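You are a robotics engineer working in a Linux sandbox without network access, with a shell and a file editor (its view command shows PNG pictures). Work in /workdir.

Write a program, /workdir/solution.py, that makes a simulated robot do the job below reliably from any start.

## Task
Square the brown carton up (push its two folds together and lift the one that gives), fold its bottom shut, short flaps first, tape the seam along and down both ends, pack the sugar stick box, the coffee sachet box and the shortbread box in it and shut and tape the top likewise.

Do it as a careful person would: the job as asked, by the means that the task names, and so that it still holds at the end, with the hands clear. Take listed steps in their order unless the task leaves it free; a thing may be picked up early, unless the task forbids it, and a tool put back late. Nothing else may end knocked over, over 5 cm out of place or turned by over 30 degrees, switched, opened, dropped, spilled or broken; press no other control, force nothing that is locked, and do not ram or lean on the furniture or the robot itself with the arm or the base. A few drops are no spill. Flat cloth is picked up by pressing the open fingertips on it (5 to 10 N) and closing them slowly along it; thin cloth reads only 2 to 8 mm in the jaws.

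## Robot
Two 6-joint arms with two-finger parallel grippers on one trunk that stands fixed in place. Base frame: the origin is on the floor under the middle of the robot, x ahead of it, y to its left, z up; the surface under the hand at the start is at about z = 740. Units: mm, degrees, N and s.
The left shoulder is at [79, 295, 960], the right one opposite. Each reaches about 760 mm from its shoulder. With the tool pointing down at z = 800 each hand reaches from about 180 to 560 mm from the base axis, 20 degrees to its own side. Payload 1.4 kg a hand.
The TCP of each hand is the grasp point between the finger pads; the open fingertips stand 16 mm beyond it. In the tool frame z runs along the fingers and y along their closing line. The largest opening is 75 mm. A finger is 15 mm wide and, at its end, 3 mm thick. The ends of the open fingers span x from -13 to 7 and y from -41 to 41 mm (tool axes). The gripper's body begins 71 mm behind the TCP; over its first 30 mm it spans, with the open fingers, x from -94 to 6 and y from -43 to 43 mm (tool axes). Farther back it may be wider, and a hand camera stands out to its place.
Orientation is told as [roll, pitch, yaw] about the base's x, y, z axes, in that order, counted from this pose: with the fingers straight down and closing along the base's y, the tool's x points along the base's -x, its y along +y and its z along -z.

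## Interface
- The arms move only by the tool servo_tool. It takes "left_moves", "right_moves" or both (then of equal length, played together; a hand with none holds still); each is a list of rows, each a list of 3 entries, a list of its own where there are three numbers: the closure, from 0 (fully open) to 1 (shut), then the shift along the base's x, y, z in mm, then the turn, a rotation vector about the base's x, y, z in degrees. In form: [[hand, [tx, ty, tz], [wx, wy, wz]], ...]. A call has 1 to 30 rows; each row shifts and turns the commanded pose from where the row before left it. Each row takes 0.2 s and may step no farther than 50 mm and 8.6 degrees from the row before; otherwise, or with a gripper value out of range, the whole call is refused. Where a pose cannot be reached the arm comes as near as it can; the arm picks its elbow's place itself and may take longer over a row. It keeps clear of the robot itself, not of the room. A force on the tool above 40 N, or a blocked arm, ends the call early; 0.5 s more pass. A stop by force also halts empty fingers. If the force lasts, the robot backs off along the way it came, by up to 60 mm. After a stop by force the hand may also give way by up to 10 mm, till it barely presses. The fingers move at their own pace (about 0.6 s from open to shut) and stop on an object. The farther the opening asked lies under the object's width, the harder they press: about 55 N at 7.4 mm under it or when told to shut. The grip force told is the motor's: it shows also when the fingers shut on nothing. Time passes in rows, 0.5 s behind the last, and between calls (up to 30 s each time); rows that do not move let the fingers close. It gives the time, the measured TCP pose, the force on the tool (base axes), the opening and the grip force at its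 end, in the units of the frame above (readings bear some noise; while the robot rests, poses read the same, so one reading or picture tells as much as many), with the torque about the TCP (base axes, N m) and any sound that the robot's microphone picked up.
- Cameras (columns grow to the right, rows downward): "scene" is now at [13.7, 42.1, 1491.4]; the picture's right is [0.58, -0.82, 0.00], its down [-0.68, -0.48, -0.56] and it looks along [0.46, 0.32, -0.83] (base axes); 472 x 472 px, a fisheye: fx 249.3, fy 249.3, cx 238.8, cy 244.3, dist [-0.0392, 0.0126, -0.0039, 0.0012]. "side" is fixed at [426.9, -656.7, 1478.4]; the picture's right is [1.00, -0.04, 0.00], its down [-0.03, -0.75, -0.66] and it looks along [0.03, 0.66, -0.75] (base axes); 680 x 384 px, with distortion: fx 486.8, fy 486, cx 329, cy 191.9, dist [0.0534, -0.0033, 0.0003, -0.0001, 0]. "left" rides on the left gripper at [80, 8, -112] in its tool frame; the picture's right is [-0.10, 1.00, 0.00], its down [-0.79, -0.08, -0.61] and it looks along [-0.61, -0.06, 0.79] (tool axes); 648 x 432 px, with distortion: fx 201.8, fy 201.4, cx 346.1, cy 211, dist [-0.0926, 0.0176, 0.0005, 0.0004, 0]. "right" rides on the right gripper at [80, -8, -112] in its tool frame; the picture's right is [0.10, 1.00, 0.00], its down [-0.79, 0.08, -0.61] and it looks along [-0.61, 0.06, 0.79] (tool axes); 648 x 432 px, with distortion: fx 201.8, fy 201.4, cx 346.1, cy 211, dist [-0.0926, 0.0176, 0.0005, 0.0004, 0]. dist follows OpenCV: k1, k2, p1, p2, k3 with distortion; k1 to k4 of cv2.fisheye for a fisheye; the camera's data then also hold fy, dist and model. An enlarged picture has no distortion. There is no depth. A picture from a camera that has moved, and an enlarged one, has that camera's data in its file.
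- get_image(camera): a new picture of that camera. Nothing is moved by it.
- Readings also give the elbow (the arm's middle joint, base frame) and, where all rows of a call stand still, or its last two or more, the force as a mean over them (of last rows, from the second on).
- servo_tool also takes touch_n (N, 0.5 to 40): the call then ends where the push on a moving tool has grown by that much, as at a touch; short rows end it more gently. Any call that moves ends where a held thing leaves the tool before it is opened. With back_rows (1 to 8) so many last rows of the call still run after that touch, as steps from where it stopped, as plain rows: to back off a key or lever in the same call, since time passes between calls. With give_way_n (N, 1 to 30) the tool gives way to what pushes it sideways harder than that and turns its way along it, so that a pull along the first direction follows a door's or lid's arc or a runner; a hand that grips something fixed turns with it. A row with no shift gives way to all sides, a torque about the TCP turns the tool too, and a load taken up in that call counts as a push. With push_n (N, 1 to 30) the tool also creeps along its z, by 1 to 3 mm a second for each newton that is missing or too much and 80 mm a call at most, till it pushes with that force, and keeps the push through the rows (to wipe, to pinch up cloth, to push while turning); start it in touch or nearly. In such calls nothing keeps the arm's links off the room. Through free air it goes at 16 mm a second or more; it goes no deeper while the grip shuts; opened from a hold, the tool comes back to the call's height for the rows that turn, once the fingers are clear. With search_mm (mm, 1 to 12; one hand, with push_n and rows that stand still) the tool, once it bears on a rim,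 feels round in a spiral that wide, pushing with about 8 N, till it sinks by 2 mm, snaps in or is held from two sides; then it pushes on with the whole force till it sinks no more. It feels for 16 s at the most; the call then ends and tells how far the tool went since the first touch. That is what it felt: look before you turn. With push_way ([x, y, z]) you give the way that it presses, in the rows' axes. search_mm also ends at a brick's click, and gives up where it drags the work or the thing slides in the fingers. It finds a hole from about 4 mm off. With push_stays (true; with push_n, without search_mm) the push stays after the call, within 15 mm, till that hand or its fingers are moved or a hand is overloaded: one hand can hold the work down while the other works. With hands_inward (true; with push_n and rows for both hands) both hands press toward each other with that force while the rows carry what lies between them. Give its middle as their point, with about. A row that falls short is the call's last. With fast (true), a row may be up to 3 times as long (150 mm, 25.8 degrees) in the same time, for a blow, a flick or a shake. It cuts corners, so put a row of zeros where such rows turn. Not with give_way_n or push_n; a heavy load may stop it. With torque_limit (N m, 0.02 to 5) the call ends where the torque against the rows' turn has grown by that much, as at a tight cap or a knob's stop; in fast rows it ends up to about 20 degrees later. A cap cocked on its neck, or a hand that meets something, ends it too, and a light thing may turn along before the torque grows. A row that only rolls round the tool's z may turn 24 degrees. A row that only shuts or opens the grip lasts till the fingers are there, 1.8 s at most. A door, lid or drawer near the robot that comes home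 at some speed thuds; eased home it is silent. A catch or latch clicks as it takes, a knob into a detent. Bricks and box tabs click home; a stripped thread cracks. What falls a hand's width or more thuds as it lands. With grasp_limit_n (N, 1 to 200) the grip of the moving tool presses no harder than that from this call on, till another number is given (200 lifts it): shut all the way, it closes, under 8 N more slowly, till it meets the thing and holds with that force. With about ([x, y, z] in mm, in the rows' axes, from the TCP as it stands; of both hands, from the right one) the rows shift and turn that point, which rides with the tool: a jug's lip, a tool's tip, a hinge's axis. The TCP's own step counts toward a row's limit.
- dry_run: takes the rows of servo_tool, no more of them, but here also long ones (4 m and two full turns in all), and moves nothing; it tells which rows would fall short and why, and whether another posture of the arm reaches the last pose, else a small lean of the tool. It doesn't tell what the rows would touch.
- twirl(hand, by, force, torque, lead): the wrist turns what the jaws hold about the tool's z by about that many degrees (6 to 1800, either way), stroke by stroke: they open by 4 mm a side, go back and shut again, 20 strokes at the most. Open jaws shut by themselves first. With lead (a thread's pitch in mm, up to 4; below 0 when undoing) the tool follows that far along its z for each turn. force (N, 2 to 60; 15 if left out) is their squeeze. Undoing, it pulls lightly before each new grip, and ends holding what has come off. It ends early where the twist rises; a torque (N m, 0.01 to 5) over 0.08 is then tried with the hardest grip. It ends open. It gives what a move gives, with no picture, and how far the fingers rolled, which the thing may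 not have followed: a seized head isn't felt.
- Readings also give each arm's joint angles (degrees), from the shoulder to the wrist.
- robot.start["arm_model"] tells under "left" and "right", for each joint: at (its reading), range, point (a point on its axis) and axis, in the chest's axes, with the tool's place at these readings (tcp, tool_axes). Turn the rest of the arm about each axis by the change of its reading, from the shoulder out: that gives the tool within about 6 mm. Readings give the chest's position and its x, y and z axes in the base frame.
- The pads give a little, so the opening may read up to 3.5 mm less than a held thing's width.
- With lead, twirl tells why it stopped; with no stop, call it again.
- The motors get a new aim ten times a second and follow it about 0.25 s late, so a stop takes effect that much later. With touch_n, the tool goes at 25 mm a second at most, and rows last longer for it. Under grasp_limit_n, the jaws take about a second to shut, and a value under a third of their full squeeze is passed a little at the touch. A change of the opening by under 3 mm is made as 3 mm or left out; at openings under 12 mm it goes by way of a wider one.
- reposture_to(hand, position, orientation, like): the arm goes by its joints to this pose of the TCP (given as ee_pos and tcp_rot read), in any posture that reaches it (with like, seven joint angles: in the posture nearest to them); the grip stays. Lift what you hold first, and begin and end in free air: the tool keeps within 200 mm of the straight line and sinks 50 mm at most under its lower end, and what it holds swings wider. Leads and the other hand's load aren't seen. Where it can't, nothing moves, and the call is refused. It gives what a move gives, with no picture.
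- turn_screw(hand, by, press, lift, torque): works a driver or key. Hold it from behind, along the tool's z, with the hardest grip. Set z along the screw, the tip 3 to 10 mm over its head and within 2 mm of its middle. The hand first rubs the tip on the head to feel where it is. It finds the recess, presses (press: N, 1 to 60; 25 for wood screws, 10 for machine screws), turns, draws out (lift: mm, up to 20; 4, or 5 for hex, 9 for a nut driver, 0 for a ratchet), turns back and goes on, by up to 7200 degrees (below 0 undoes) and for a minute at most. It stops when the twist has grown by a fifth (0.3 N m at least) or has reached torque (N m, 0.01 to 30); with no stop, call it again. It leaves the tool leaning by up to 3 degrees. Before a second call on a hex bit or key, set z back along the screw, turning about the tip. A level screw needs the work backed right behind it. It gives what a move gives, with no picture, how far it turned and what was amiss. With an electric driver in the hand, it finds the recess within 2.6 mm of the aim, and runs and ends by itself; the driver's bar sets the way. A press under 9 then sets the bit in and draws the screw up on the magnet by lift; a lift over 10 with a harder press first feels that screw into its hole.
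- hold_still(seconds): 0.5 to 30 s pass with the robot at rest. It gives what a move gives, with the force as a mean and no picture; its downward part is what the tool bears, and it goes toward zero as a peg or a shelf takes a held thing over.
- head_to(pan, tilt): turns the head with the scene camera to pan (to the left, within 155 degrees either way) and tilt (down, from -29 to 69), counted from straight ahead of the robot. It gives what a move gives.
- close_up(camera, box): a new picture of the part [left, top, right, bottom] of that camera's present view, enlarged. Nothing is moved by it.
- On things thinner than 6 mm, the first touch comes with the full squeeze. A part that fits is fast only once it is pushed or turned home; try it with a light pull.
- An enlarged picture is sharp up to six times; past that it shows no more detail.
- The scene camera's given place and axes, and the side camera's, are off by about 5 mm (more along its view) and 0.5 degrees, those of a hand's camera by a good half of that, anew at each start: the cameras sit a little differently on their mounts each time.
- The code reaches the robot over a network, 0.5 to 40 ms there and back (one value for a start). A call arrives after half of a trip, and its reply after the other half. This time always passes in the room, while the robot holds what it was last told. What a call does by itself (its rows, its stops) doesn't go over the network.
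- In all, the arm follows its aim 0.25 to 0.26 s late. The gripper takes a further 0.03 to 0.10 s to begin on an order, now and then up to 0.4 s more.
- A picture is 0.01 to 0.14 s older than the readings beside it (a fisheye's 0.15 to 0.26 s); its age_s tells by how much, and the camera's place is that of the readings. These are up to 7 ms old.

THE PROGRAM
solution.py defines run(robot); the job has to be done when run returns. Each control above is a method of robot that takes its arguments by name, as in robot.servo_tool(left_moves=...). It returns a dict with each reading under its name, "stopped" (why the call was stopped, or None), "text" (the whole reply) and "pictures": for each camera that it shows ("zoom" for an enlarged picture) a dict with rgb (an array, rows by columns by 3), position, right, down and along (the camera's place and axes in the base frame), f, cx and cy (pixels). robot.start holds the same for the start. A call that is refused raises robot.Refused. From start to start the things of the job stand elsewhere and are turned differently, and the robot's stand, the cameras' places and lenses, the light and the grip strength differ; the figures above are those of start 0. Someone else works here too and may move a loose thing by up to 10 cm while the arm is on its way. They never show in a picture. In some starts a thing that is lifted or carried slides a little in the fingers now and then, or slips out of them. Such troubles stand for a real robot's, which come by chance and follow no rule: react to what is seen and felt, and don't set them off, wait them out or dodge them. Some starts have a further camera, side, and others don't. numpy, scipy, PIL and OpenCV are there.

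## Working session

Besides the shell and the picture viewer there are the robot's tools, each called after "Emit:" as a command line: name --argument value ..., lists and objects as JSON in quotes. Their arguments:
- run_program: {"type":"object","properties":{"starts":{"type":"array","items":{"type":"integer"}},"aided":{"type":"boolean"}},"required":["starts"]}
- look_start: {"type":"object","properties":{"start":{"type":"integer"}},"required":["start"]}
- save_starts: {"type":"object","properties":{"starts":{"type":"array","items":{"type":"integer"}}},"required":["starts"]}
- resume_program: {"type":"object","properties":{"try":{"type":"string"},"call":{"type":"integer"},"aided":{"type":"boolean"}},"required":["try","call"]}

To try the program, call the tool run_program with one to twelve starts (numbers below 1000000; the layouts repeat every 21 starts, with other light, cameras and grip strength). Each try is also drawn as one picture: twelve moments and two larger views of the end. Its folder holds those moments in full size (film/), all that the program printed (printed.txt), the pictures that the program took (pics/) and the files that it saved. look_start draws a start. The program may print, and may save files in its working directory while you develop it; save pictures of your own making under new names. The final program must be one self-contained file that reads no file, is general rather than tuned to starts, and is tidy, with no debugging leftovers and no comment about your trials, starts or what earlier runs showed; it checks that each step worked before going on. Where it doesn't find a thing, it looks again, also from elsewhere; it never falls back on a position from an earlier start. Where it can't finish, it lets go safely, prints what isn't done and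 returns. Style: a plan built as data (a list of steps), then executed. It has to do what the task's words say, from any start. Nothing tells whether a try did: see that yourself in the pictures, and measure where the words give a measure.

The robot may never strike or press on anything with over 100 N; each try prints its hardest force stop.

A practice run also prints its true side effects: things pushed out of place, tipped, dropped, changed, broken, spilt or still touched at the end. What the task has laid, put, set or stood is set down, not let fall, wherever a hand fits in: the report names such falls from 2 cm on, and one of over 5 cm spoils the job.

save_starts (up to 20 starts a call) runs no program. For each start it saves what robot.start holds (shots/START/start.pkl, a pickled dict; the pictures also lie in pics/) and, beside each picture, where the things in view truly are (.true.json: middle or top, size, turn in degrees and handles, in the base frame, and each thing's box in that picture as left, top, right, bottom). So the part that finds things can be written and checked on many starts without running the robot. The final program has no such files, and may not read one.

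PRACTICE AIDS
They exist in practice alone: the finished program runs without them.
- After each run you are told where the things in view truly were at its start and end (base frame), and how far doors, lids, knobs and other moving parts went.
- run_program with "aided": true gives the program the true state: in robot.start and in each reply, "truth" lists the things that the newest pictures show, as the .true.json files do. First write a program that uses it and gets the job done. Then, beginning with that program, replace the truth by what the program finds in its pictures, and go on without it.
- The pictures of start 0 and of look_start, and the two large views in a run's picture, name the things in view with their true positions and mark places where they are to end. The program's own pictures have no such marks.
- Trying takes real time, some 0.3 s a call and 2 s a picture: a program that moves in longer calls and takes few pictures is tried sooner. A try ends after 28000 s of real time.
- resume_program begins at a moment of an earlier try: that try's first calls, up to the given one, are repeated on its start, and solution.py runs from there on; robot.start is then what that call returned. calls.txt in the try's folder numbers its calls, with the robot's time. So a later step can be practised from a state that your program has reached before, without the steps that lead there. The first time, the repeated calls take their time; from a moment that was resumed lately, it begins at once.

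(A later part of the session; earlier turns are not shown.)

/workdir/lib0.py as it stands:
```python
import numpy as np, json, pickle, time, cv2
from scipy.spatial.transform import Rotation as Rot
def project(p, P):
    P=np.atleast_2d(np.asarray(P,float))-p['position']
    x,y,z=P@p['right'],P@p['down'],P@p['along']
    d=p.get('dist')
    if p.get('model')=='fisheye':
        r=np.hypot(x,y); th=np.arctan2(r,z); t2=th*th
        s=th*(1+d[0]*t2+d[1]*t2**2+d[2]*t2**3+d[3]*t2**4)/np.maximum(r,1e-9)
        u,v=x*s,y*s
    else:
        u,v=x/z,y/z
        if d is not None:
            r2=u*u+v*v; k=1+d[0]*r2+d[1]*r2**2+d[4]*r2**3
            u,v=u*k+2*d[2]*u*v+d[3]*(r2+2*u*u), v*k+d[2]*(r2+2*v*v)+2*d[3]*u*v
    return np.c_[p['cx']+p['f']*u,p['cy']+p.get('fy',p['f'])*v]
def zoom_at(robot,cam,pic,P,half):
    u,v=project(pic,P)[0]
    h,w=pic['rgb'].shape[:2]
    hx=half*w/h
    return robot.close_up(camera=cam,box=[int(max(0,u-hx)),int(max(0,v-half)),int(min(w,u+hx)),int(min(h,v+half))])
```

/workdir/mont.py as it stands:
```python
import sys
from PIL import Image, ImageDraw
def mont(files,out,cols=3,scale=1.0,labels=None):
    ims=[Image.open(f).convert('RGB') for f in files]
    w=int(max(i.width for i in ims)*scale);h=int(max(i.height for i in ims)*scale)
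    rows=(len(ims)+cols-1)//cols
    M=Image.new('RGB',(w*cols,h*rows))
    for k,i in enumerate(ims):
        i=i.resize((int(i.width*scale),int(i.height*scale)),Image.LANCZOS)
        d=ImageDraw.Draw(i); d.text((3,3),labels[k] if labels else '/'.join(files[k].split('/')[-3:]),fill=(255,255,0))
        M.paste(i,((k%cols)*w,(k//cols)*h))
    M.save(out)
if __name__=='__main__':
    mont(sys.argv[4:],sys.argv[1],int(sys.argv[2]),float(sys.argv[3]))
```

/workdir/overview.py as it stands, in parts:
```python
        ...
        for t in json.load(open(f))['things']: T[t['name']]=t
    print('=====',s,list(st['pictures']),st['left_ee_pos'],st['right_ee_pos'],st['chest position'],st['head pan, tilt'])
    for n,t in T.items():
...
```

View /workdir/v/a.png

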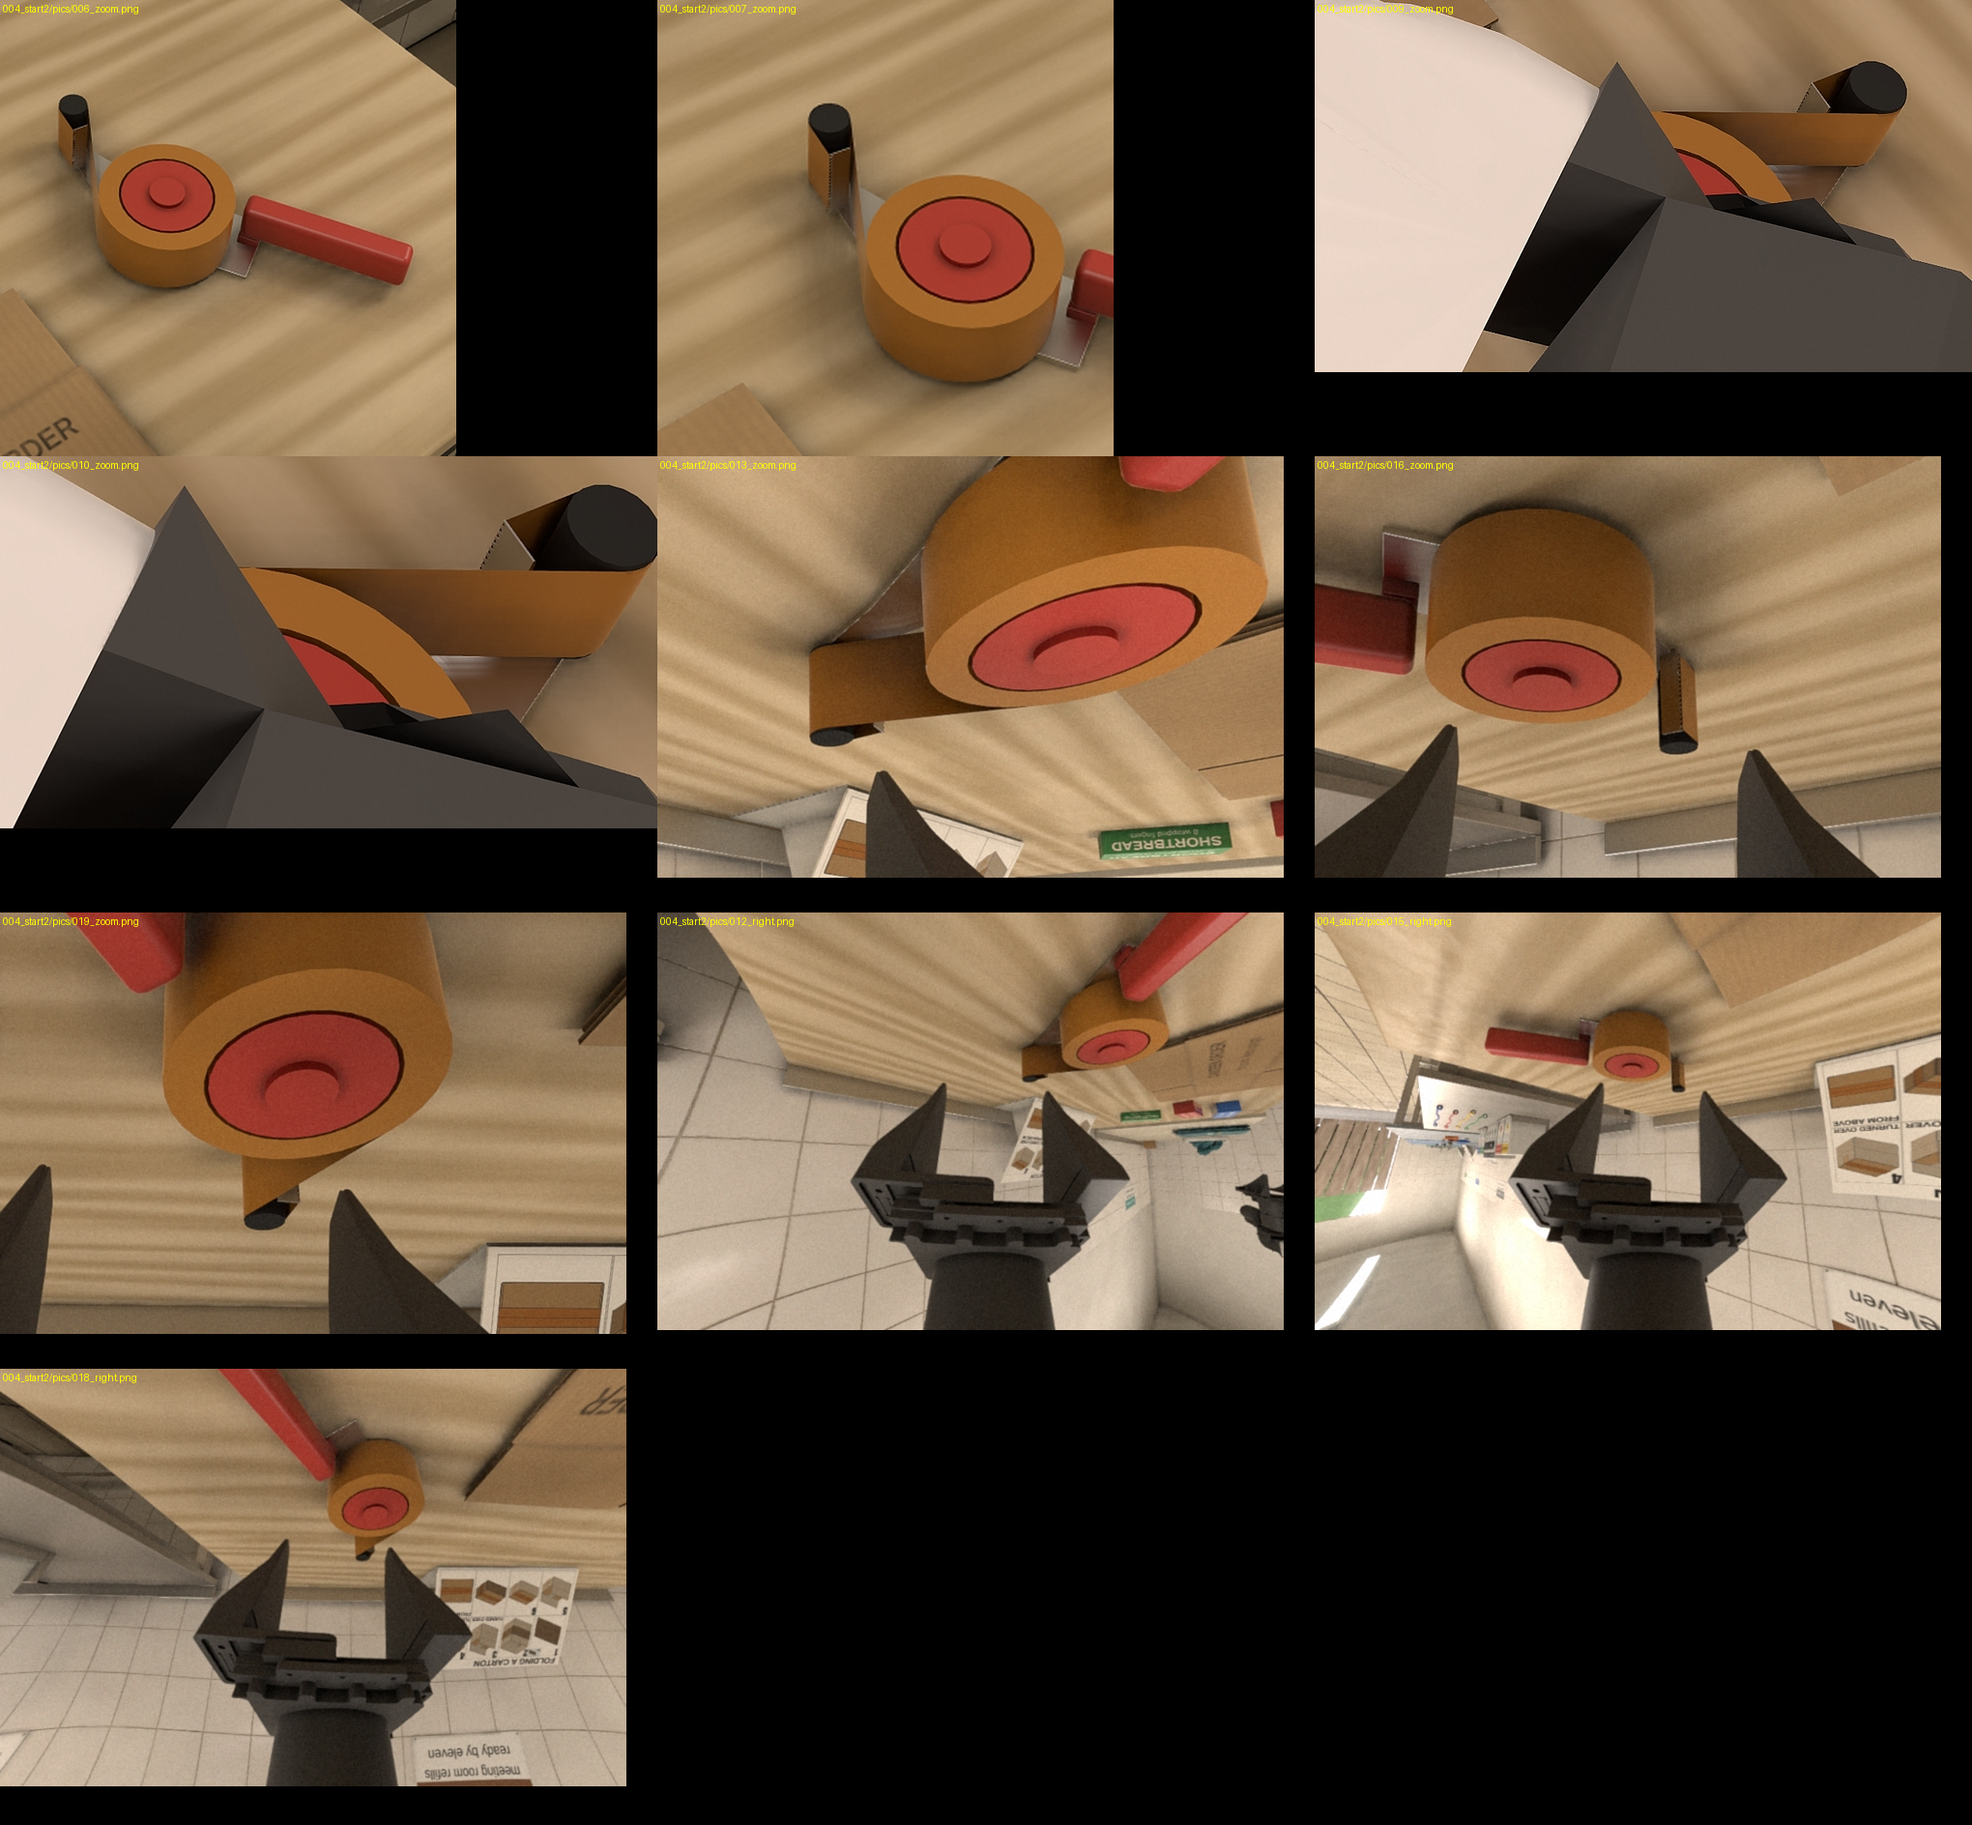

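```bash
cd /workdir; cat > dev.py <<'E'
import json, numpy as np, cv2
from PIL import Image
from lib0 import project
def load(path):
    path=path.replace('.png','')
    p=json.load(open(path+'.json'))
    for k in ('position','right','down','along'): p[k]=np.array(p[k],float)
    p['rgb']=np.array(Image.open(path+'.png').convert('RGB'))
    return p
def ortho(p,o,u,v,ur,vr,res=0.5):
    us=np.arange(ur[0],ur[1],res); vs=np.arange(vr[1],vr[0],-res)
    U,V=np.meshgrid(us,vs)
    P=np.asarray(o,float)+U[...,None]*np.asarray(u,float)+V[...,None]*np.asarray(v,float)
    q=project(p,P.reshape(-1,3)).astype(np.float32).reshape(*U.shape,2)
    return cv2.remap(p['rgb'],q[...,0],q[...,1],cv2.INTER_CUBIC)
def grid(im,ur,vr,res,step=20):
    im=im.copy(); ov=im.copy()
    for a in range(int(np.ceil(ur[0]/step))*step,int(ur[1]),step):
        x=int((a-ur[0])/res); cv2.line(ov,(x,0),(x,im.shape[0]),(0,255,255),1); cv2.putText(im,str(a),(x+1,10),0,0.33,(0,0,255));cv2.putText(ov,str(a),(x+1,10),0,0.33,(0,0,255))
    for a in range(int(np.ceil(vr[0]/step))*step,int(vr[1]),step):
        y=int((vr[1]-a)/res); cv2.line(ov,(0,y),(im.shape[1],y),(0,255,255),1); cv2.putText(im,str(a),(1,y-1),0,0.33,(0,0,255));cv2.putText(ov,str(a),(1,y-1),0,0.33,(0,0,255))
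    return cv2.addWeighted(im,0.7,ov,0.3,0)
E
python3 - <<'E'
from dev import *
a=np.radians(31); d=np.array([np.cos(a),np.sin(a),0]); n=np.array([-d[1],d[0],0])
out=[]
for f,z in [('006',793),('006',743),('009',793)]:
    p=load(f'runs/004_start2/pics/{f}_zoom.png')
    out.append(grid(ortho(p,[427,-492,z],d,n,(-180,200),(-100,90),0.4),(-180,200),(-100,90),0.4))
Image.fromarray(np.vstack(out)).save('v/a.png')
E
```

```text
(no output)
```

View /workdir/v/a.png

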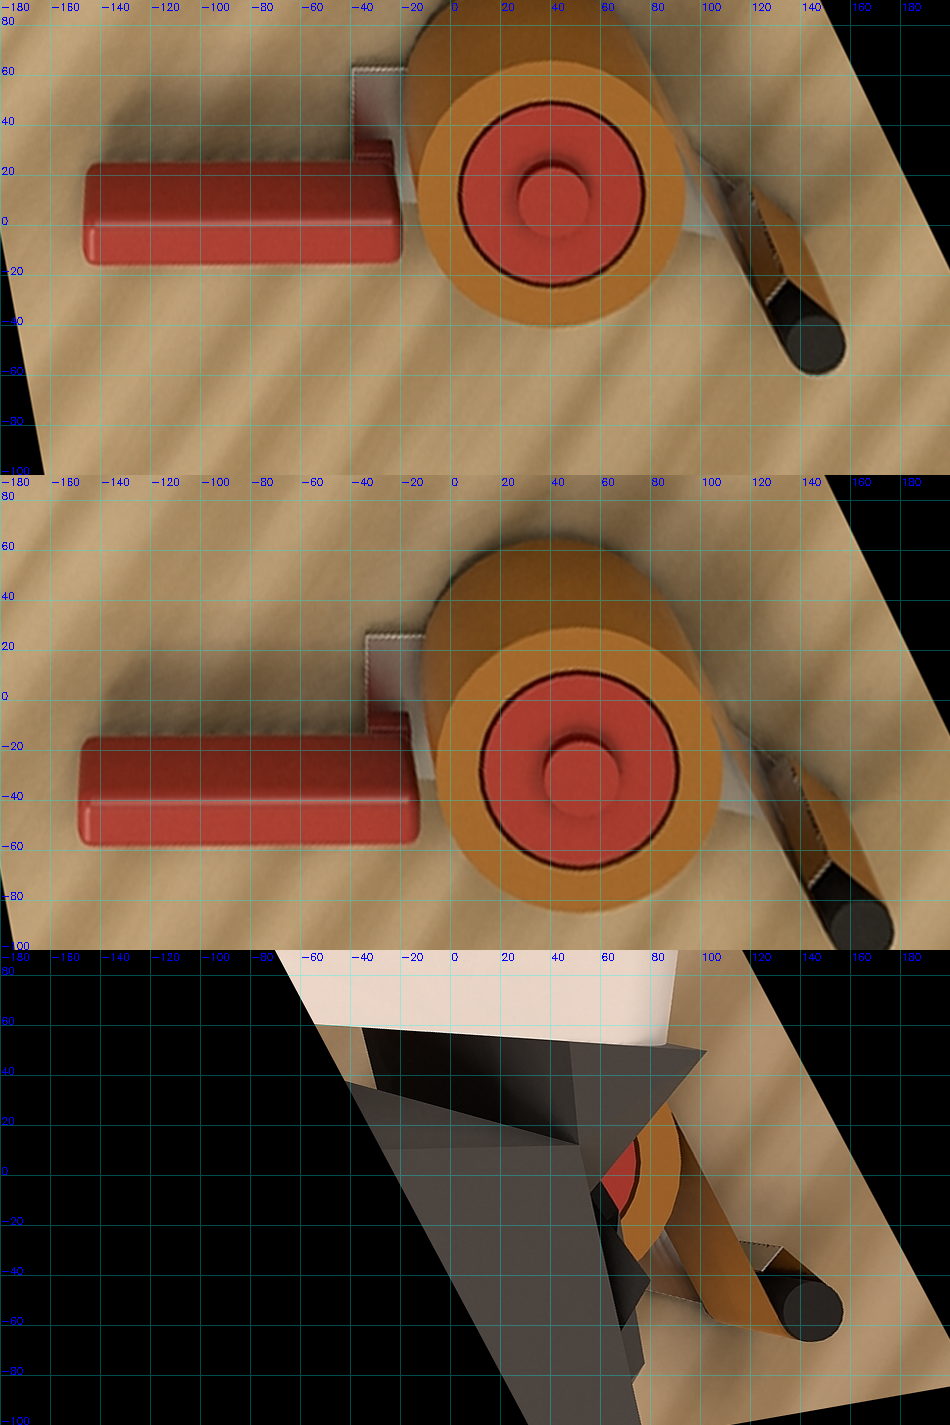

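```bash
cd /workdir
python3 - <<'E'
import pickle,numpy as np
from scipy.spatial.transform import Rotation as Rot
np.set_printoptions(precision=2,suppress=True)
for s in (0,3,7):
  st=pickle.load(open(f'shots/{s}/start.pkl','rb'))
  for h in ('left','right'):
    m=st['arm_model'][h]
    pts=np.array(m['point']);ax=np.array(m['axis']);tcp=np.array(m['tcp']);T=np.array(m['tool_axes']).T
    q=np.array([0,0,0,90,0,90,0.])-m['at']
    for i in range(7):
        if i==2: continue
        R=Rot.from_rotvec(np.radians(q[i])*ax[i]/np.linalg.norm(ax[i])).as_matrix()
        pts[i+1:]=(pts[i+1:]-pts[i])@R.T+pts[i]; ax[i+1:]=ax[i+1:]@R.T; tcp=R@(tcp-pts[i])+pts[i]; T=R@T
    print(h,pts[[0,1,3,4,5,6]].tolist().__repr__()[:0],pts[[0,1,3,4,5,6]].round(1).tolist(),tcp,ax[[0,1,3,4,5,6]].round(2).tolist(),T.round(2).tolist())
E
```

```text
left  [[60.0, 300.0, -40.9], [80.0, 299.9, 0.0], [80.0, 300.0, 264.0], [325.0, 299.9, 323.9], [399.0, 300.0, 363.5], [434.3, 300.0, 324.0]] [565.25 300.02 279.93] [[0.0, 0.0, -1.0], [0.0, 1.0, 0.0], [0.0, 1.0, -0.0], [0.0, 1.0, -0.0], [0.0, 0.0, 1.0], [-1.0, -0.0, 0.0]] [[-0.0, -0.0, 1.0], [0.0, 1.0, 0.0], [-1.0, -0.0, -0.0]]
right  [[60.0, -300.0, -40.9], [80.0, -300.0, 0.0], [80.0, -299.9, 264.0], [325.0, -299.9, 324.0], [399.0, -300.0, 363.5], [434.3, -300.0, 324.0]] [ 565.28 -300.07  279.9 ] [[0.0, 0.0, 1.0], [0.0, 1.0, 0.0], [0.0, 1.0, -0.0], [0.0, 1.0, -0.0], [0.0, -0.0, -1.0], [1.0, -0.0, 0.0]] [[0.0, 0.0, 1.0], [0.0, 1.0, -0.0], [-1.0, -0.0, 0.0]]
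left  [[60.0, 300.0, -40.9], [80.0, 300.0, 0.0], [80.0, 300.0, 264.0], [325.0, 299.9, 324.0], [399.0, 300.0, 363.5], [434.3, 300.1, 324.1]] [565.28 300.03 280.1 ] [[0.0, 0.0, -1.0], [0.0, 1.0, 0.0], [0.0, 1.0, -0.0], [0.0, 1.0, -0.0], [-0.0, 0.0, 1.0], [-1.0, 0.0, -0.0]] [[0.0, 0.0, 1.0], [-0.0, 1.0, -0.0], [-1.0, -0.0, 0.0]]
right  [[60.0, -300.0, -40.9], [80.0, -300.0, 0.0], [80.0, -300.0, 264.0], [325.0, -300.0, 324.0], [399.1, -300.0, 363.5], [434.3, -300.0, 324.0]] [ 565.31 -299.99  279.99] [[0.0, 0.0, 1.0], [0.0, 1.0, 0.0], [0.0, 1.0, 0.0], [0.0, 1.0, 0.0], [-0.0, -0.0, -1.0], [1.0, 0.0, 0.0]] [[0.0, 0.0, 1.0], [0.0, 1.0, 0.0], [-1.0, 0.0, 0.0]]
left  [[60.0, 300.0, -40.9], [80.0, 300.0, 0.0], [80.0, 300.0, 264.0], [325.0, 299.9, 324.0], [399.0, 300.0, 363.5], [434.3, 300.0, 324.0]] [565.38 299.92 279.89] [[0.0, 0.0, -1.0], [0.0, 1.0, 0.0], [0.0, 1.0, 0.0], [0.0, 1.0, 0.0], [0.0, -0.0, 1.0], [-1.0, 0.0, 0.0]] [[-0.0, 0.0, 1.0], [-0.0, 1.0, -0.0], [-1.0, -0.0, -0.0]]
right  [[60.0, -300.0, -40.9], [80.0, -300.0, 0.0], [80.0, -300.0, 264.0], [325.0, -300.0, 324.0], [399.0, -300.0, 363.5], [434.3, -300.0, 323.9]] [ 565.36 -300.03  279.92] [[0.0, 0.0, 1.0], [-0.0, 1.0, 0.0], [-0.0, 1.0, 0.0], [-0.0, 1.0, 0.0], [-0.0, -0.0, -1.0], [1.0, -0.0, -0.0]] [[-0.0, 0.0, 1.0], [0.0, 1.0, -0.0], [-1.0, 0.0, -0.0]]
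```

```bash
cd /workdir; cat > kin.py <<'E'
import numpy as np
from scipy.spatial.transform import Rotation as Rot
R0=np.diag([-1.,1,-1]); T0=np.array([[0,0,1.],[0,1,0],[-1,0,0]])
X,Y,Z=np.eye(3)
SGN={'left':-1,'right':1}
LO=np.array([-148,-88,2,-88,2,-118.]); HI=np.array([173,118,175,88,178,118.])
def rot(axis,deg):
    a=np.asarray(axis,float); x,y,z=a/np.linalg.norm(a); t=np.radians(deg); c,s=np.cos(t),np.sin(t); C=1-c
    return np.array([[c+x*x*C,x*y*C-z*s,x*z*C+y*s],[y*x*C+z*s,c+y*y*C,y*z*C-x*s],[z*x*C-y*s,z*y*C+x*s,c+z*z*C]])
def rpy2R(e): return Rot.from_euler('xyz',e,degrees=True).as_matrix()@R0
def R2rpy(R): return Rot.from_matrix(R@R0).as_euler('xyz',degrees=True)
def unit(v): v=np.asarray(v,float); return v/np.linalg.norm(v)
def frame(z,y=None,x=None):
    z=unit(z)
    if y is not None:
        y=unit(np.asarray(y,float)-z*np.dot(y,z)); x=np.cross(y,z)
    else:
        x=unit(np.asarray(x,float)-z*np.dot(x,z)); y=np.cross(z,x)
    return np.c_[x,y,z]
def fk(hand,q,full=False):
    s=SGN[hand]; R=rot(Z,s*q[0]); b=np.array([60,-300.*s,960]); sh=b+R@[20,0,0]
    R=R@rot(Y,q[1]); el=sh+R@[0,0,264]
    R=R@rot(Y,q[2]-90); w5=el+R@[245,0,60]
    R=R@rot(Y,q[3]); W=w5+R@[74,0,0]
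    R=R@rot(Z,-s*(q[4]-90))@rot(X,s*q[5])@T0
    p=W+R@[44,0,166.3]
    return (p,R,np.array([sh,el,w5,W])) if full else (p,R)
FL=np.hypot(245,60); FA=np.degrees(np.arctan2(60,245))
def ik(hand,p,R):
    s=SGN[hand]; W=np.asarray(p,float)-R@[44,0,166.3]-[60,-300.*s,960]
    a=np.degrees(np.arctan2(W[1],W[0])); M=rot(Z,-a)@R@T0.T
    b=np.degrees(np.arcsin(np.clip(M[1,0],-1,1))); pit=np.degrees(np.arctan2(-M[2,0],M[0,0]))
    if pit<-120: pit+=360
    c=np.degrees(np.arctan2(-M[1,2],M[1,1]))
    r=np.hypot(W[0],W[1])-20-74*np.cos(np.radians(pit)); h=W[2]+74*np.sin(np.radians(pit))
    D=np.hypot(r,h); cs=(D*D-264**2-FL**2)/(2*264*FL)
    if cs>1: return np.array([s*a,90,FA-(D-264-FL),0,90-s*b,s*c])-[0,0,FA,0,0,0]
    e=np.degrees(np.arccos(max(cs,-1)))
    q2=np.degrees(np.arctan2(r,h)-np.arctan2(FL*np.sin(np.radians(e)),264+FL*cs)); q4=e+FA
    return np.array([s*a,q2,q4,pit+90-q2-q4,90-s*b,s*c])
def margin(hand,p,R):
    q=ik(hand,p,R); m=np.minimum(q-LO,HI-q); m[2]=min(m[2],q[2]-FA)
    return m.min()
def q6(r,hand): 
    q=r[hand+'_joint angles']; return np.array(q[:2]+q[3:])
E
python3 - <<'E'
from kin import *
import pickle
np.set_printoptions(precision=1,suppress=True)
for s in (0,3,7):
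  st=pickle.load(open(f'shots/{s}/start.pkl','rb'))
  for h in ('left','right'):
    q=q6(st,h); p,R=fk(h,q); print(p,st[h+'_ee_pos'],R2rpy(R),st[h+'_tcp_rot'],ik(h,p,R)-q)
rng=np.random.default_rng(0)
for i in range(5):
    q=rng.uniform([-60,0,30,-80,20,-100],[60,80,150,80,160,100]); print(np.abs(ik('left',*fk('left',q))-q).max(),np.abs(ik('right',*fk('right',q))-q).max())
E
```

```text
[ 326.9  223.8 1009.6] [326.7, 223.7, 1009.4] [-0.2 -0.6  0.1] [-0.3, -0.5, 0.1] [ 0.  0. -0.  0.  0.  0.]
[268.2 -48.  959.5] [268.1, -47.7, 959.5] [0.5 0.1 0.1] [0.5, 0.1, 0.2] [ 0. -0.  0. -0.  0.  0.]
[233.3 495.  999.8] [233.1, 494.9, 999.8] [1.4 0.1 0.2] [1.3, 0.2, 0.2] [ 0. -0.  0.  0.  0.  0.]
[ 312.2 -108.2  959.5] [311.8, -108.3, 959.4] [-0.4  1.2  0.1] [-0.4, 1.2, 0.1] [ 0.  0. -0.  0.  0. -0.]
[ 282.3  180.1 1002.3] [282.3, 180.3, 1002.1] [ 0.1 -0.4  0. ] [0.1, -0.3, 0.0] [ 0.  0.  0. -0.  0.  0.]
[264.4 -73.6 987.6] [264.3, -73.8, 987.4] [ 0.1 -0.6  0.1] [0.1, -0.5, 0.1] [ 0.  0.  0. -0.  0.  0.]
1.4210854715202004e-13 1.4210854715202004e-13
2.842170943040401e-14 2.842170943040401e-14
2.1316282072803006e-14 2.1316282072803006e-14
1.2079226507921703e-13 1.2079226507921703e-13
2.842170943040401e-14 2.842170943040401e-14
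```

```bash
cd /workdir; cat > bot.py <<'E'
from kin import *
from lib0 import project
import json, pickle
np.set_printoptions(precision=1,suppress=True,linewidth=200)
H=('left','right')
def rv(A,B): return Rot.from_matrix(B@A.T).as_rotvec(degrees=True)
def rvm(w): return Rot.from_rotvec(w,degrees=True).as_matrix()
class Bot:
    def __init__(s,robot):
        s.robot=robot; s.r=robot.start; s.T={}; s.n=0; s.pics=dict(robot.start.get('pictures',{})); s.note(s.r)
        s.cmd={}; s.log=[]
        for h in H: s.sync(h); s.cmd[h][2]=0. if s.r[h+'_grip_width']>70 else 1.
    def sync(s,h):
        g=s.cmd[h][2] if h in s.cmd else 0.
        s.cmd[h]=[*s.pose(h),g]
    def pose(s,h): return np.array(s.r[h+'_ee_pos']),rpy2R(s.r[h+'_tcp_rot'])
    def F(s,h): return np.array(s.r[h+'_wrist_force'])
    def note(s,r):
        if 'left_ee_pos' in r: s.r=r
        for t in r.get('truth',[]): s.T[t['name'].replace('brown carton ','')]=dict(t,n=s.n)
        s.pics.update(r.get('pictures',{}))
        return r
    def call(s,name,**k):
        s.n+=1
        return s.note(getattr(s.robot,name)(**k))
    def jump(s,h,p,R,like=None):
        k={} if like is None else {'like':like}
        r=s.call('reposture_to',hand=h,position=[float(x) for x in p],orientation=[float(x) for x in R2rpy(R)],**k)
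        s.cmd[h][:2]=np.array(p,float),R
        return r
    def go(s,left=None,right=None,step=25,turn=6,tag='',**k):
        """left/right: list of waypoints (p,R,g); None entries keep the former value"""
        W={h:w for h,w in zip(H,(left,right)) if w is not None}
        W={h:([w] if isinstance(w,tuple) else w) for h,w in W.items()}
        n=max(len(w) for w in W.values()); rows={h:[] for h in W}; track={h:[] for h in W}
        cur={h:list(s.cmd[h]) for h in W}
        for i in range(n):
            nxt={}
            for h in W:
                w=tuple(W[h][min(i,len(W[h])-1)])+(None,None)
                nxt[h]=[cur[h][j] if w[j] is None else w[j] for j in range(3)]; nxt[h][0]=np.asarray(nxt[h][0],float)
            m=int(max(1,max(np.ceil(max(np.linalg.norm(nxt[h][0]-cur[h][0])/step,np.linalg.norm(rv(cur[h][1],nxt[h][1]))/turn)-1e-6) for h in W)))
            for h in W:
                d=(nxt[h][0]-cur[h][0])/m; w=rv(cur[h][1],nxt[h][1])/m
                for j in range(1,m+1):
                    rows[h].append([float(nxt[h][2]),d.tolist(),w.tolist()]); track[h].append([cur[h][0]+d*j,rvm(w*j)@cur[h][1],nxt[h][2]])
                cur[h]=nxt[h]
        N=len(next(iter(rows.values())))
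        for h in W:
            mg=[margin(h,t[0],t[1]) for t in track[h]]
            if min(mg)<1: print('!! margin',tag,h,round(min(mg),1),int(np.argmin(mg)),N,ik(h,*track[h][int(np.argmin(mg))][:2]))
        for a in range(0,N,30):
            r=s.call('servo_tool',**{h+'_moves':rows[h][a:a+30] for h in W},**k)
            for h in W: s.cmd[h]=list(track[h][min(a+30,N)-1])
            if r['stopped']:
                for h in W: s.sync(h)
                break
        s.show(tag,list(W))
        return r
    def show(s,tag,hands=H):
        r=s.r
        ex=[l for l in r['text'].split('\n') if l.split(':')[0] not in ('time_s','chest position','chest axes','head pan, tilt') and not l.startswith(('left_','right_')) and 'allow a turn' not in l]
        print(f'#{s.n} t={r["time_s"]}',tag,' | '.join(f'{h[0]} p{s.pose(h)[0]} e{s.pose(h)[0]-s.cmd[h][0]} er{rv(s.cmd[h][1],s.pose(h)[1])} F{s.F(h)} w{r[h+"_grip_width"]}' for h in hands),r['stopped'] or '',*ex)
    def pic(s,cam): return s.call('get_image',camera=cam)['pictures'][cam]
    def zoom(s,cam,P,half):
        pic=s.pics[cam]
        u,v=project(pic,P)[0]; h,w=pic['rgb'].shape[:2]; hx=half*w/h
        u=np.clip(u,hx,w-hx); v=np.clip(v,half,h-half)
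        return s.call('close_up',camera=cam,box=[int(u-hx),int(v-half),int(u+hx),int(v+half)])['pictures']['zoom']
    def angles(s):
        c=s.T.get('brown carton',{})
        print('   truth',c.get('centre'),c.get('yaw'),c.get('tilt'),'' if c.get('n')==s.n else 'OLD',{''.join(w[0] for w in k.split()[:-1])+('W' if 'wall' in k else ''):t['now'] for k,t in sorted(s.T.items()) if 'now' in t and t['n']==s.n})
E
cat > solution.py <<'E'
import sys; sys.path.insert(0,'/workdir')
from bot import *
def run(robot):
    b=Bot(robot)
    b.jump('left',[200,560,1000],rpy2R([0,0,60]))
    b.jump('right',[400,-200,1100],rpy2R([0,-90,0])); b.show('j')
    b.call('head_to',pan=-20,tilt=45)
    b.pic('scene')
    for i in range(3): b.go(right=(None,))
    for R,g in [(frame(X,y=Y),0),(frame(X,y=Z),0),(frame(X,y=Z),1),(frame(X,y=-Z),1),(frame(Y,y=Z),0)]:
        try: b.jump('right',[450,-200,1000],R)
        except Exception as e: print(e); continue
        b.go(right=(None,None,g))
        p,R=b.pose('right'); print(b.r['right_joint angles'])
        b.zoom('scene',p-R[:,2]*70,60); b.zoom('side',p-R[:,2]*70,120)
    b.go(right=([400,-200,900],frame(-Z+X,y=Y)))
    b.go(right=(None,))
    b.go(right=([400,-100,900],))
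    b.go(right=(None,))
    b.go(right=([400,-200,900],))
    b.go(right=(None,))
    b.call('hold_still',seconds=2); b.show('h')
    b.go(right=([400,-200,903],))
    b.go(right=([400,-200,906],))
    b.go(right=([400,-200,903],))
    b.go(right=([400,-200,900],))
E
```

```text
(no output)
```

Emit:
run_program --starts '[0]'

```text
start 0: the program ran to its end; ended at 29 s after 35 calls; force stops 0; side effects: none; picture: runs/005_start0/film.png
truly, at the start (base frame, mm): brown carton middle [418.0, -45.0, 742.0], turned -94.0 degrees; sugar stick box middle [376.0, 278.0, 758.0], turned -68.0 degrees; brown carton inside top [373.0, -42.0, 828.0], turned -94.0 degrees; coffee sachet box middle [395.0, 153.0, 760.0], turned -14.0 degrees; shortbread box middle [524.0, 367.0, 757.0], turned -8.0 degrees; brown carton left bottom flap middle [330.0, -4.0, 749.0], turned to 0.0 degrees (shut 90.0, open 0.0); brown carton front bottom flap middle [324.0, -39.0, 742.0], turned to 0.0 degrees (shut 90.0, open 0.0); brown carton left wall middle [420.0, -10.0, 749.0], turned to 2.0 degrees (shut 90.0, open 0.0); brown carton back bottom flap middle [313.0, -208.0, 752.0], turned to 0.0 degrees (shut 90.0, open 0.0); brown carton right bottom flap middle [315.0, -244.0, 745.0], turned to -0.0 degrees (shut 90.0, open 0.0); brown carton back wall middle [407.0, -214.0, 752.0], turned to 178.0 degrees (shut 90.0, open 0.0); brown carton left top flap middle [510.0, -15.0, 749.0], turned to 0.0 degrees (shut 90.0, open 0.0); brown carton right wall middle [405.0, -249.0, 745.0], turned to 2.0 degrees (shut 90.0, open 0.0); brown carton front top flap middle [511.0, -51.0, 742.0], turned to 0.0 degrees (shut 90.0, open 0.0); brown carton back top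 flap middle [500.0, -220.0, 752.0], turned to 0.0 degrees (shut 90.0, open 0.0); brown carton right top flap middle [494.0, -255.0, 745.0], turned to -0.0 degrees (shut 90.0, open 0.0)
truly, at the end (base frame, mm): brown carton middle [418.0, -45.0, 742.0], turned -94.0 degrees; sugar stick box middle [376.0, 278.0, 758.0], turned -68.0 degrees; brown carton inside top [373.0, -42.0, 828.0], turned -94.0 degrees; coffee sachet box middle [395.0, 153.0, 760.0], turned -14.0 degrees; shortbread box middle [524.0, 367.0, 757.0], turned -8.0 degrees; brown carton back wall middle [407.0, -214.0, 752.0], turned to 178.0 degrees (shut 90.0, open 0.0); brown carton right wall middle [405.0, -249.0, 745.0], turned to 2.0 degrees (shut 90.0, open 0.0); brown carton back bottom flap middle [313.0, -208.0, 752.0], turned to 0.0 degrees (shut 90.0, open 0.0); brown carton back top flap middle [500.0, -220.0, 752.0], turned to 0.0 degrees (shut 90.0, open 0.0); brown carton right bottom flap middle [315.0, -244.0, 745.0], turned to -0.0 degrees (shut 90.0, open 0.0); brown carton right top flap middle [494.0, -255.0, 745.0], turned to -0.0 degrees (shut 90.0, open 0.0); brown carton front bottom flap middle [324.0, -39.0, 742.0], turned to 0.0 degrees (shut 90.0, open 0.0); brown carton left wall middle [420.0, -10.0, 749.0], turned to 2.0 degrees (shut 90.0, open 0.0); brown carton front top flap middle [511.0, -51.0, 742.0], turned to 0.0 degrees (shut 90.0, open 0.0); brown carton left bottom flap middle [330.0, -4.0, 749.0], turned to 0.0 degrees (shut 90.0, open 0.0); brown carton left top flap middle [510.0, -15.0, 749.0], turned to 0.0 degrees (shut 90.0, open 0.0)
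truly, parts that move: brown carton left bottom flap turns from 90 (shut) to 0 (open) degrees: 0 at the start, 0 to 0 on the way, 0 at the end; brown carton front bottom flap turns from 90 (shut) to 0 (open) degrees: 0 at the start, 0 to 0 on the way, 0 at the end; brown carton left wall turns from 90 (shut) to 0 (open) degrees: 2 at the start, 2 to 2 on the way, 2 at the end; brown carton back bottom flap turns from 90 (shut) to 0 (open) degrees: 0 at the start, 0 to 0 on the way, 0 at the end; brown carton right bottom flap turns from 90 (shut) to 0 (open) degrees: -0 at the start, -0 to -0 on the way, -0 at the end; brown carton back wall turns from 90 (shut) to 0 (open) degrees: 178 at the start, 178 to 178 on the way, 178 at the end; brown carton left top flap turns from 90 (shut) to 0 (open) degrees: 0 at the start, 0 to 0 on the way, 0 at the end; brown carton right wall turns from 90 (shut) to 0 (open) degrees: 2 at the start, 2 to 2 on the way, 2 at the end
d angle to zero since it is not possible to uniquely determine all angles.
  b.jump('right',[400,-200,1100],rpy2R([0,-90,0])); b.show('j')
#2 t=3.0 j l p[ 200.   562.2 1000.8] e[0.  2.2 0.8] er[ 0.8 -0.1  0.1] F[ 0.8 -1.2  0.4] w75.0 | r p[ 400.8 -198.5 1100. ] e[0.8 1.5 0. ] er[0.3 0.  0.1] F[4.1 4.4 2.8] w75.0 
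#5 t=5.4  r p[ 400.6 -198.1 1100.3] e[0.6 1.9 0.3] er[0.4 0.  0.2] F[0.5 1.2 0.5] w75.0 
#6 t=6.1  r p[ 400.6 -198.1 1100.3] e[0.6 1.9 0.3] er[0.4 0.  0.2] F[1.9 1.3 1. ] w75.0 
#7 t=6.8  r p[ 400.6 -198.3 1100.3] e[0.6 1.7 0.3] er[0.4 0.  0.2] F[0.6 0.1 0.9] w75.0 
solution.py:11: UserWarning: Gimbal lock detected. Setting third angle to zero since it is not possible to uniquely determine all angles.
  try: b.jump('right',[450,-200,1000],R)
#9 t=8.6  r p[ 449.9 -199.9 1002.6] e[-0.1  0.1  2.6] er[ 0.3 -0.2 -0.2] F[ 0.5 -0.8  1.4] w75.0 
[24.3, -6.2, 0.0, 154.6, -58.7, 114.5, 0.2]
#13 t=10.7  r p[ 450.5 -199.6 1001.4] e[0.5 0.4 1.4] er[ 0.  -0.1  0. ] F[1.  0.9 1.6] w75.0 
[14.1, 4.0, 0.0, 161.7, -75.8, 104.1, 89.9]
#17 t=12.5  r p[ 450.5 -199.4 1001. ] e[0.5 0.6 1. ] er[ 0.  -0.2  0. ] F[0.5 0.2 1.1] w0.0 
[14.2, 4.2, 0.0, 161.7, -76.0, 104.2, 89.9]
#21 t=15.1  r p[ 450.  -200.7  997.5] e[ 0.  -0.7 -2.5] er[-0.1  0.5  0.4] F[-0.2 -0.7 -1. ] w0.0 
[32.5, 10.5, 0.0, 154.1, -74.0, 122.1, -89.8]
it found no way there; nothing moved
#25 t=19.1  r p[ 402.  -199.   901.1] e[2.  1.  1.1] er[-0.1 -0.3  0.1] F[6.2 4.  0.1] w0.0 
#26 t=19.8  r p[ 402.  -199.3  900.9] e[2.  0.7 0.9] er[-0.3 -0.3  0. ] F[0.1 1.  1. ] w0.0 
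#27 t=21.1  r p[401.1 -99.7 901.4] e[1.1 0.3 1.4] er[ 0.2 -0.2  0.1] F[-3.5 -4.6 -1.8] w0.0 
#28 t=21.9  r p[400.8 -99.3 900.5] e[0.8 0.7 0.5] er[ 0.2 -0.1  0.2] F[-1.9 -1.6 -1. ] w0.0 
#29 t=23.2  r p[ 402.2 -199.   898.1] e[ 2.2  1.  -1.9] er[-0.2  0.1 -0.2] F[2.8 2.2 0.2] w0.0 
#30 t=23.9  r p[ 402.2 -199.1  898. ] e[ 2.2  0.9 -2. ] er[-0.3  0.1 -0.3] F[2.  1.1 0. ] w0.0 
#31 t=26.4 h l p[ 200.   561.8 1000.5] e[0.  1.8 0.5] er[ 0.7 -0.   0.1] F[-0.5 -0.7 -0.2] w75.0 | r p[ 402.2 -199.1  898. ] e[ 2.2  0.9 -2. ] er[-0.3  0.1 -0.3] F[1.7 1.8 0.3] w0.0 
#32 t=27.1  r p[ 401.2 -199.4  900.2] e[ 1.2  0.6 -2.8] er[-0.2 -0.  -0.1] F[ 4.4  1.7 -3. ] w0.0 
#33 t=27.9  r p[ 401.  -200.4  903.1] e[ 1.  -0.4 -2.9] er[-0.2  0.  -0.3] F[-0.5  0.9 -0.7] w0.0 
#34 t=28.6  r p[ 401.6 -200.7  903.5] e[ 1.6 -0.7  0.5] er[-0.1 -0.2 -0.2] F[3.9 2.  2. ] w0.0 
#35 t=29.3  r p[ 401.7 -200.5  901.8] e[ 1.7 -0.5  1.8] er[-0.1 -0.3 -0.2] F[-1.7  0.2  0.8] w0.0
```

```bash
cd /workdir; python3 mont.py v/a.png 4 0.7 runs/005_start0/pics/*_zoom.png
```

```text
(no output)
```

View /workdir/v/a.png

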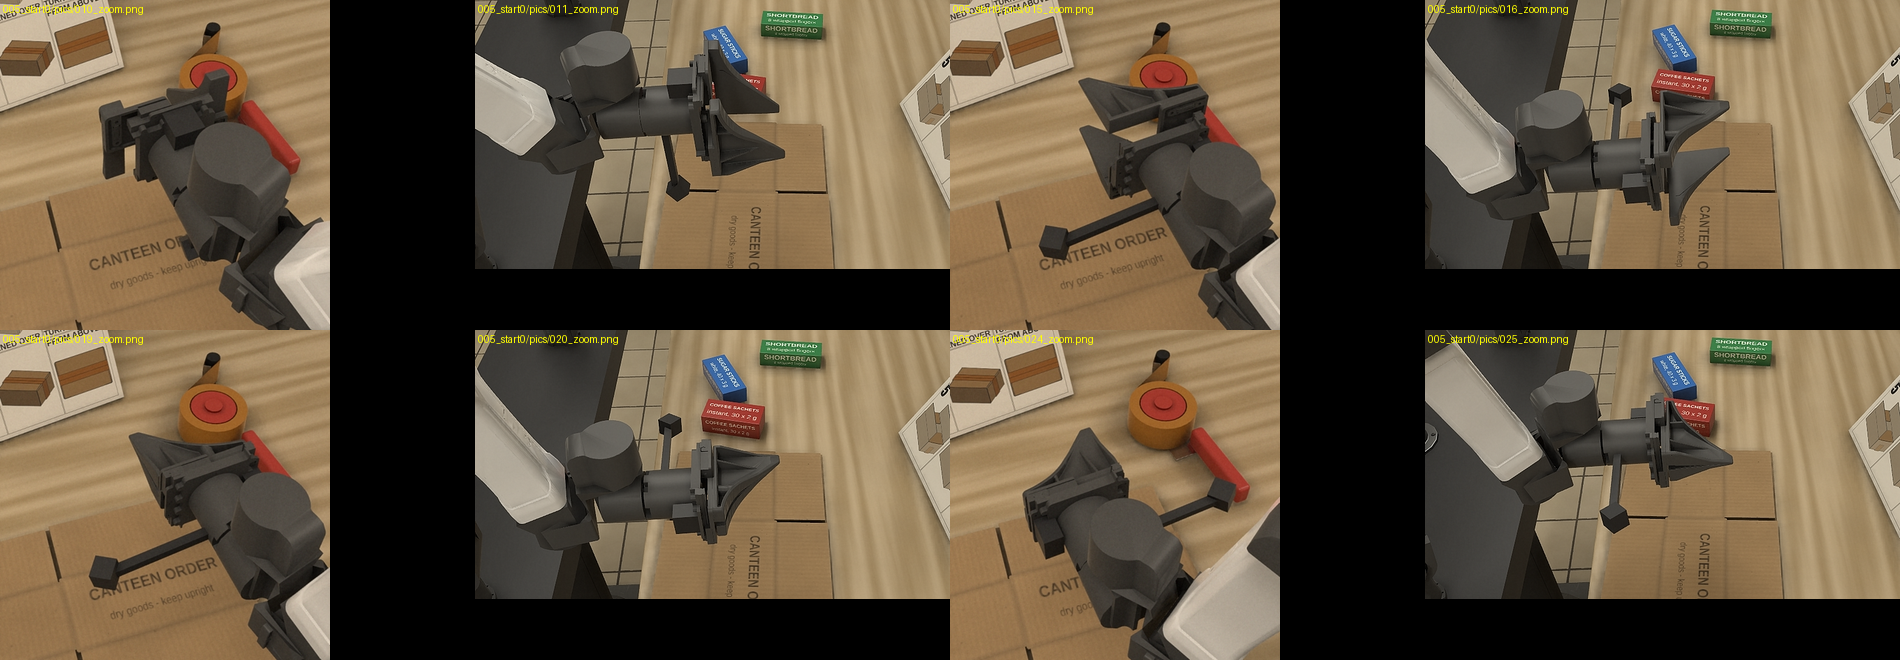

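```bash
cd /workdir; python3 - <<'E'
from dev import *
from kin import *
out=[]
for f,R,ax,off in [('016',frame(X,y=Z),0,Z*37.5),('020',frame(X,y=Z),0,0),('011',frame(X,y=Y),1,0),('015',frame(X,y=Z),1,0)]:
    p=load(f'runs/005_start0/pics/{f}_zoom.png')
    ur,vr=(-260,40),(-130,110)
    out.append(grid(ortho(p,np.array([450.5,-199.5,1001.])+off,R[:,2],R[:,ax],ur,vr,0.4),ur,vr,0.4))
Image.fromarray(np.vstack([np.hstack(out[:2]),np.hstack(out[2:])])).save('v/a.png')
E
```

```text
(no output)
```

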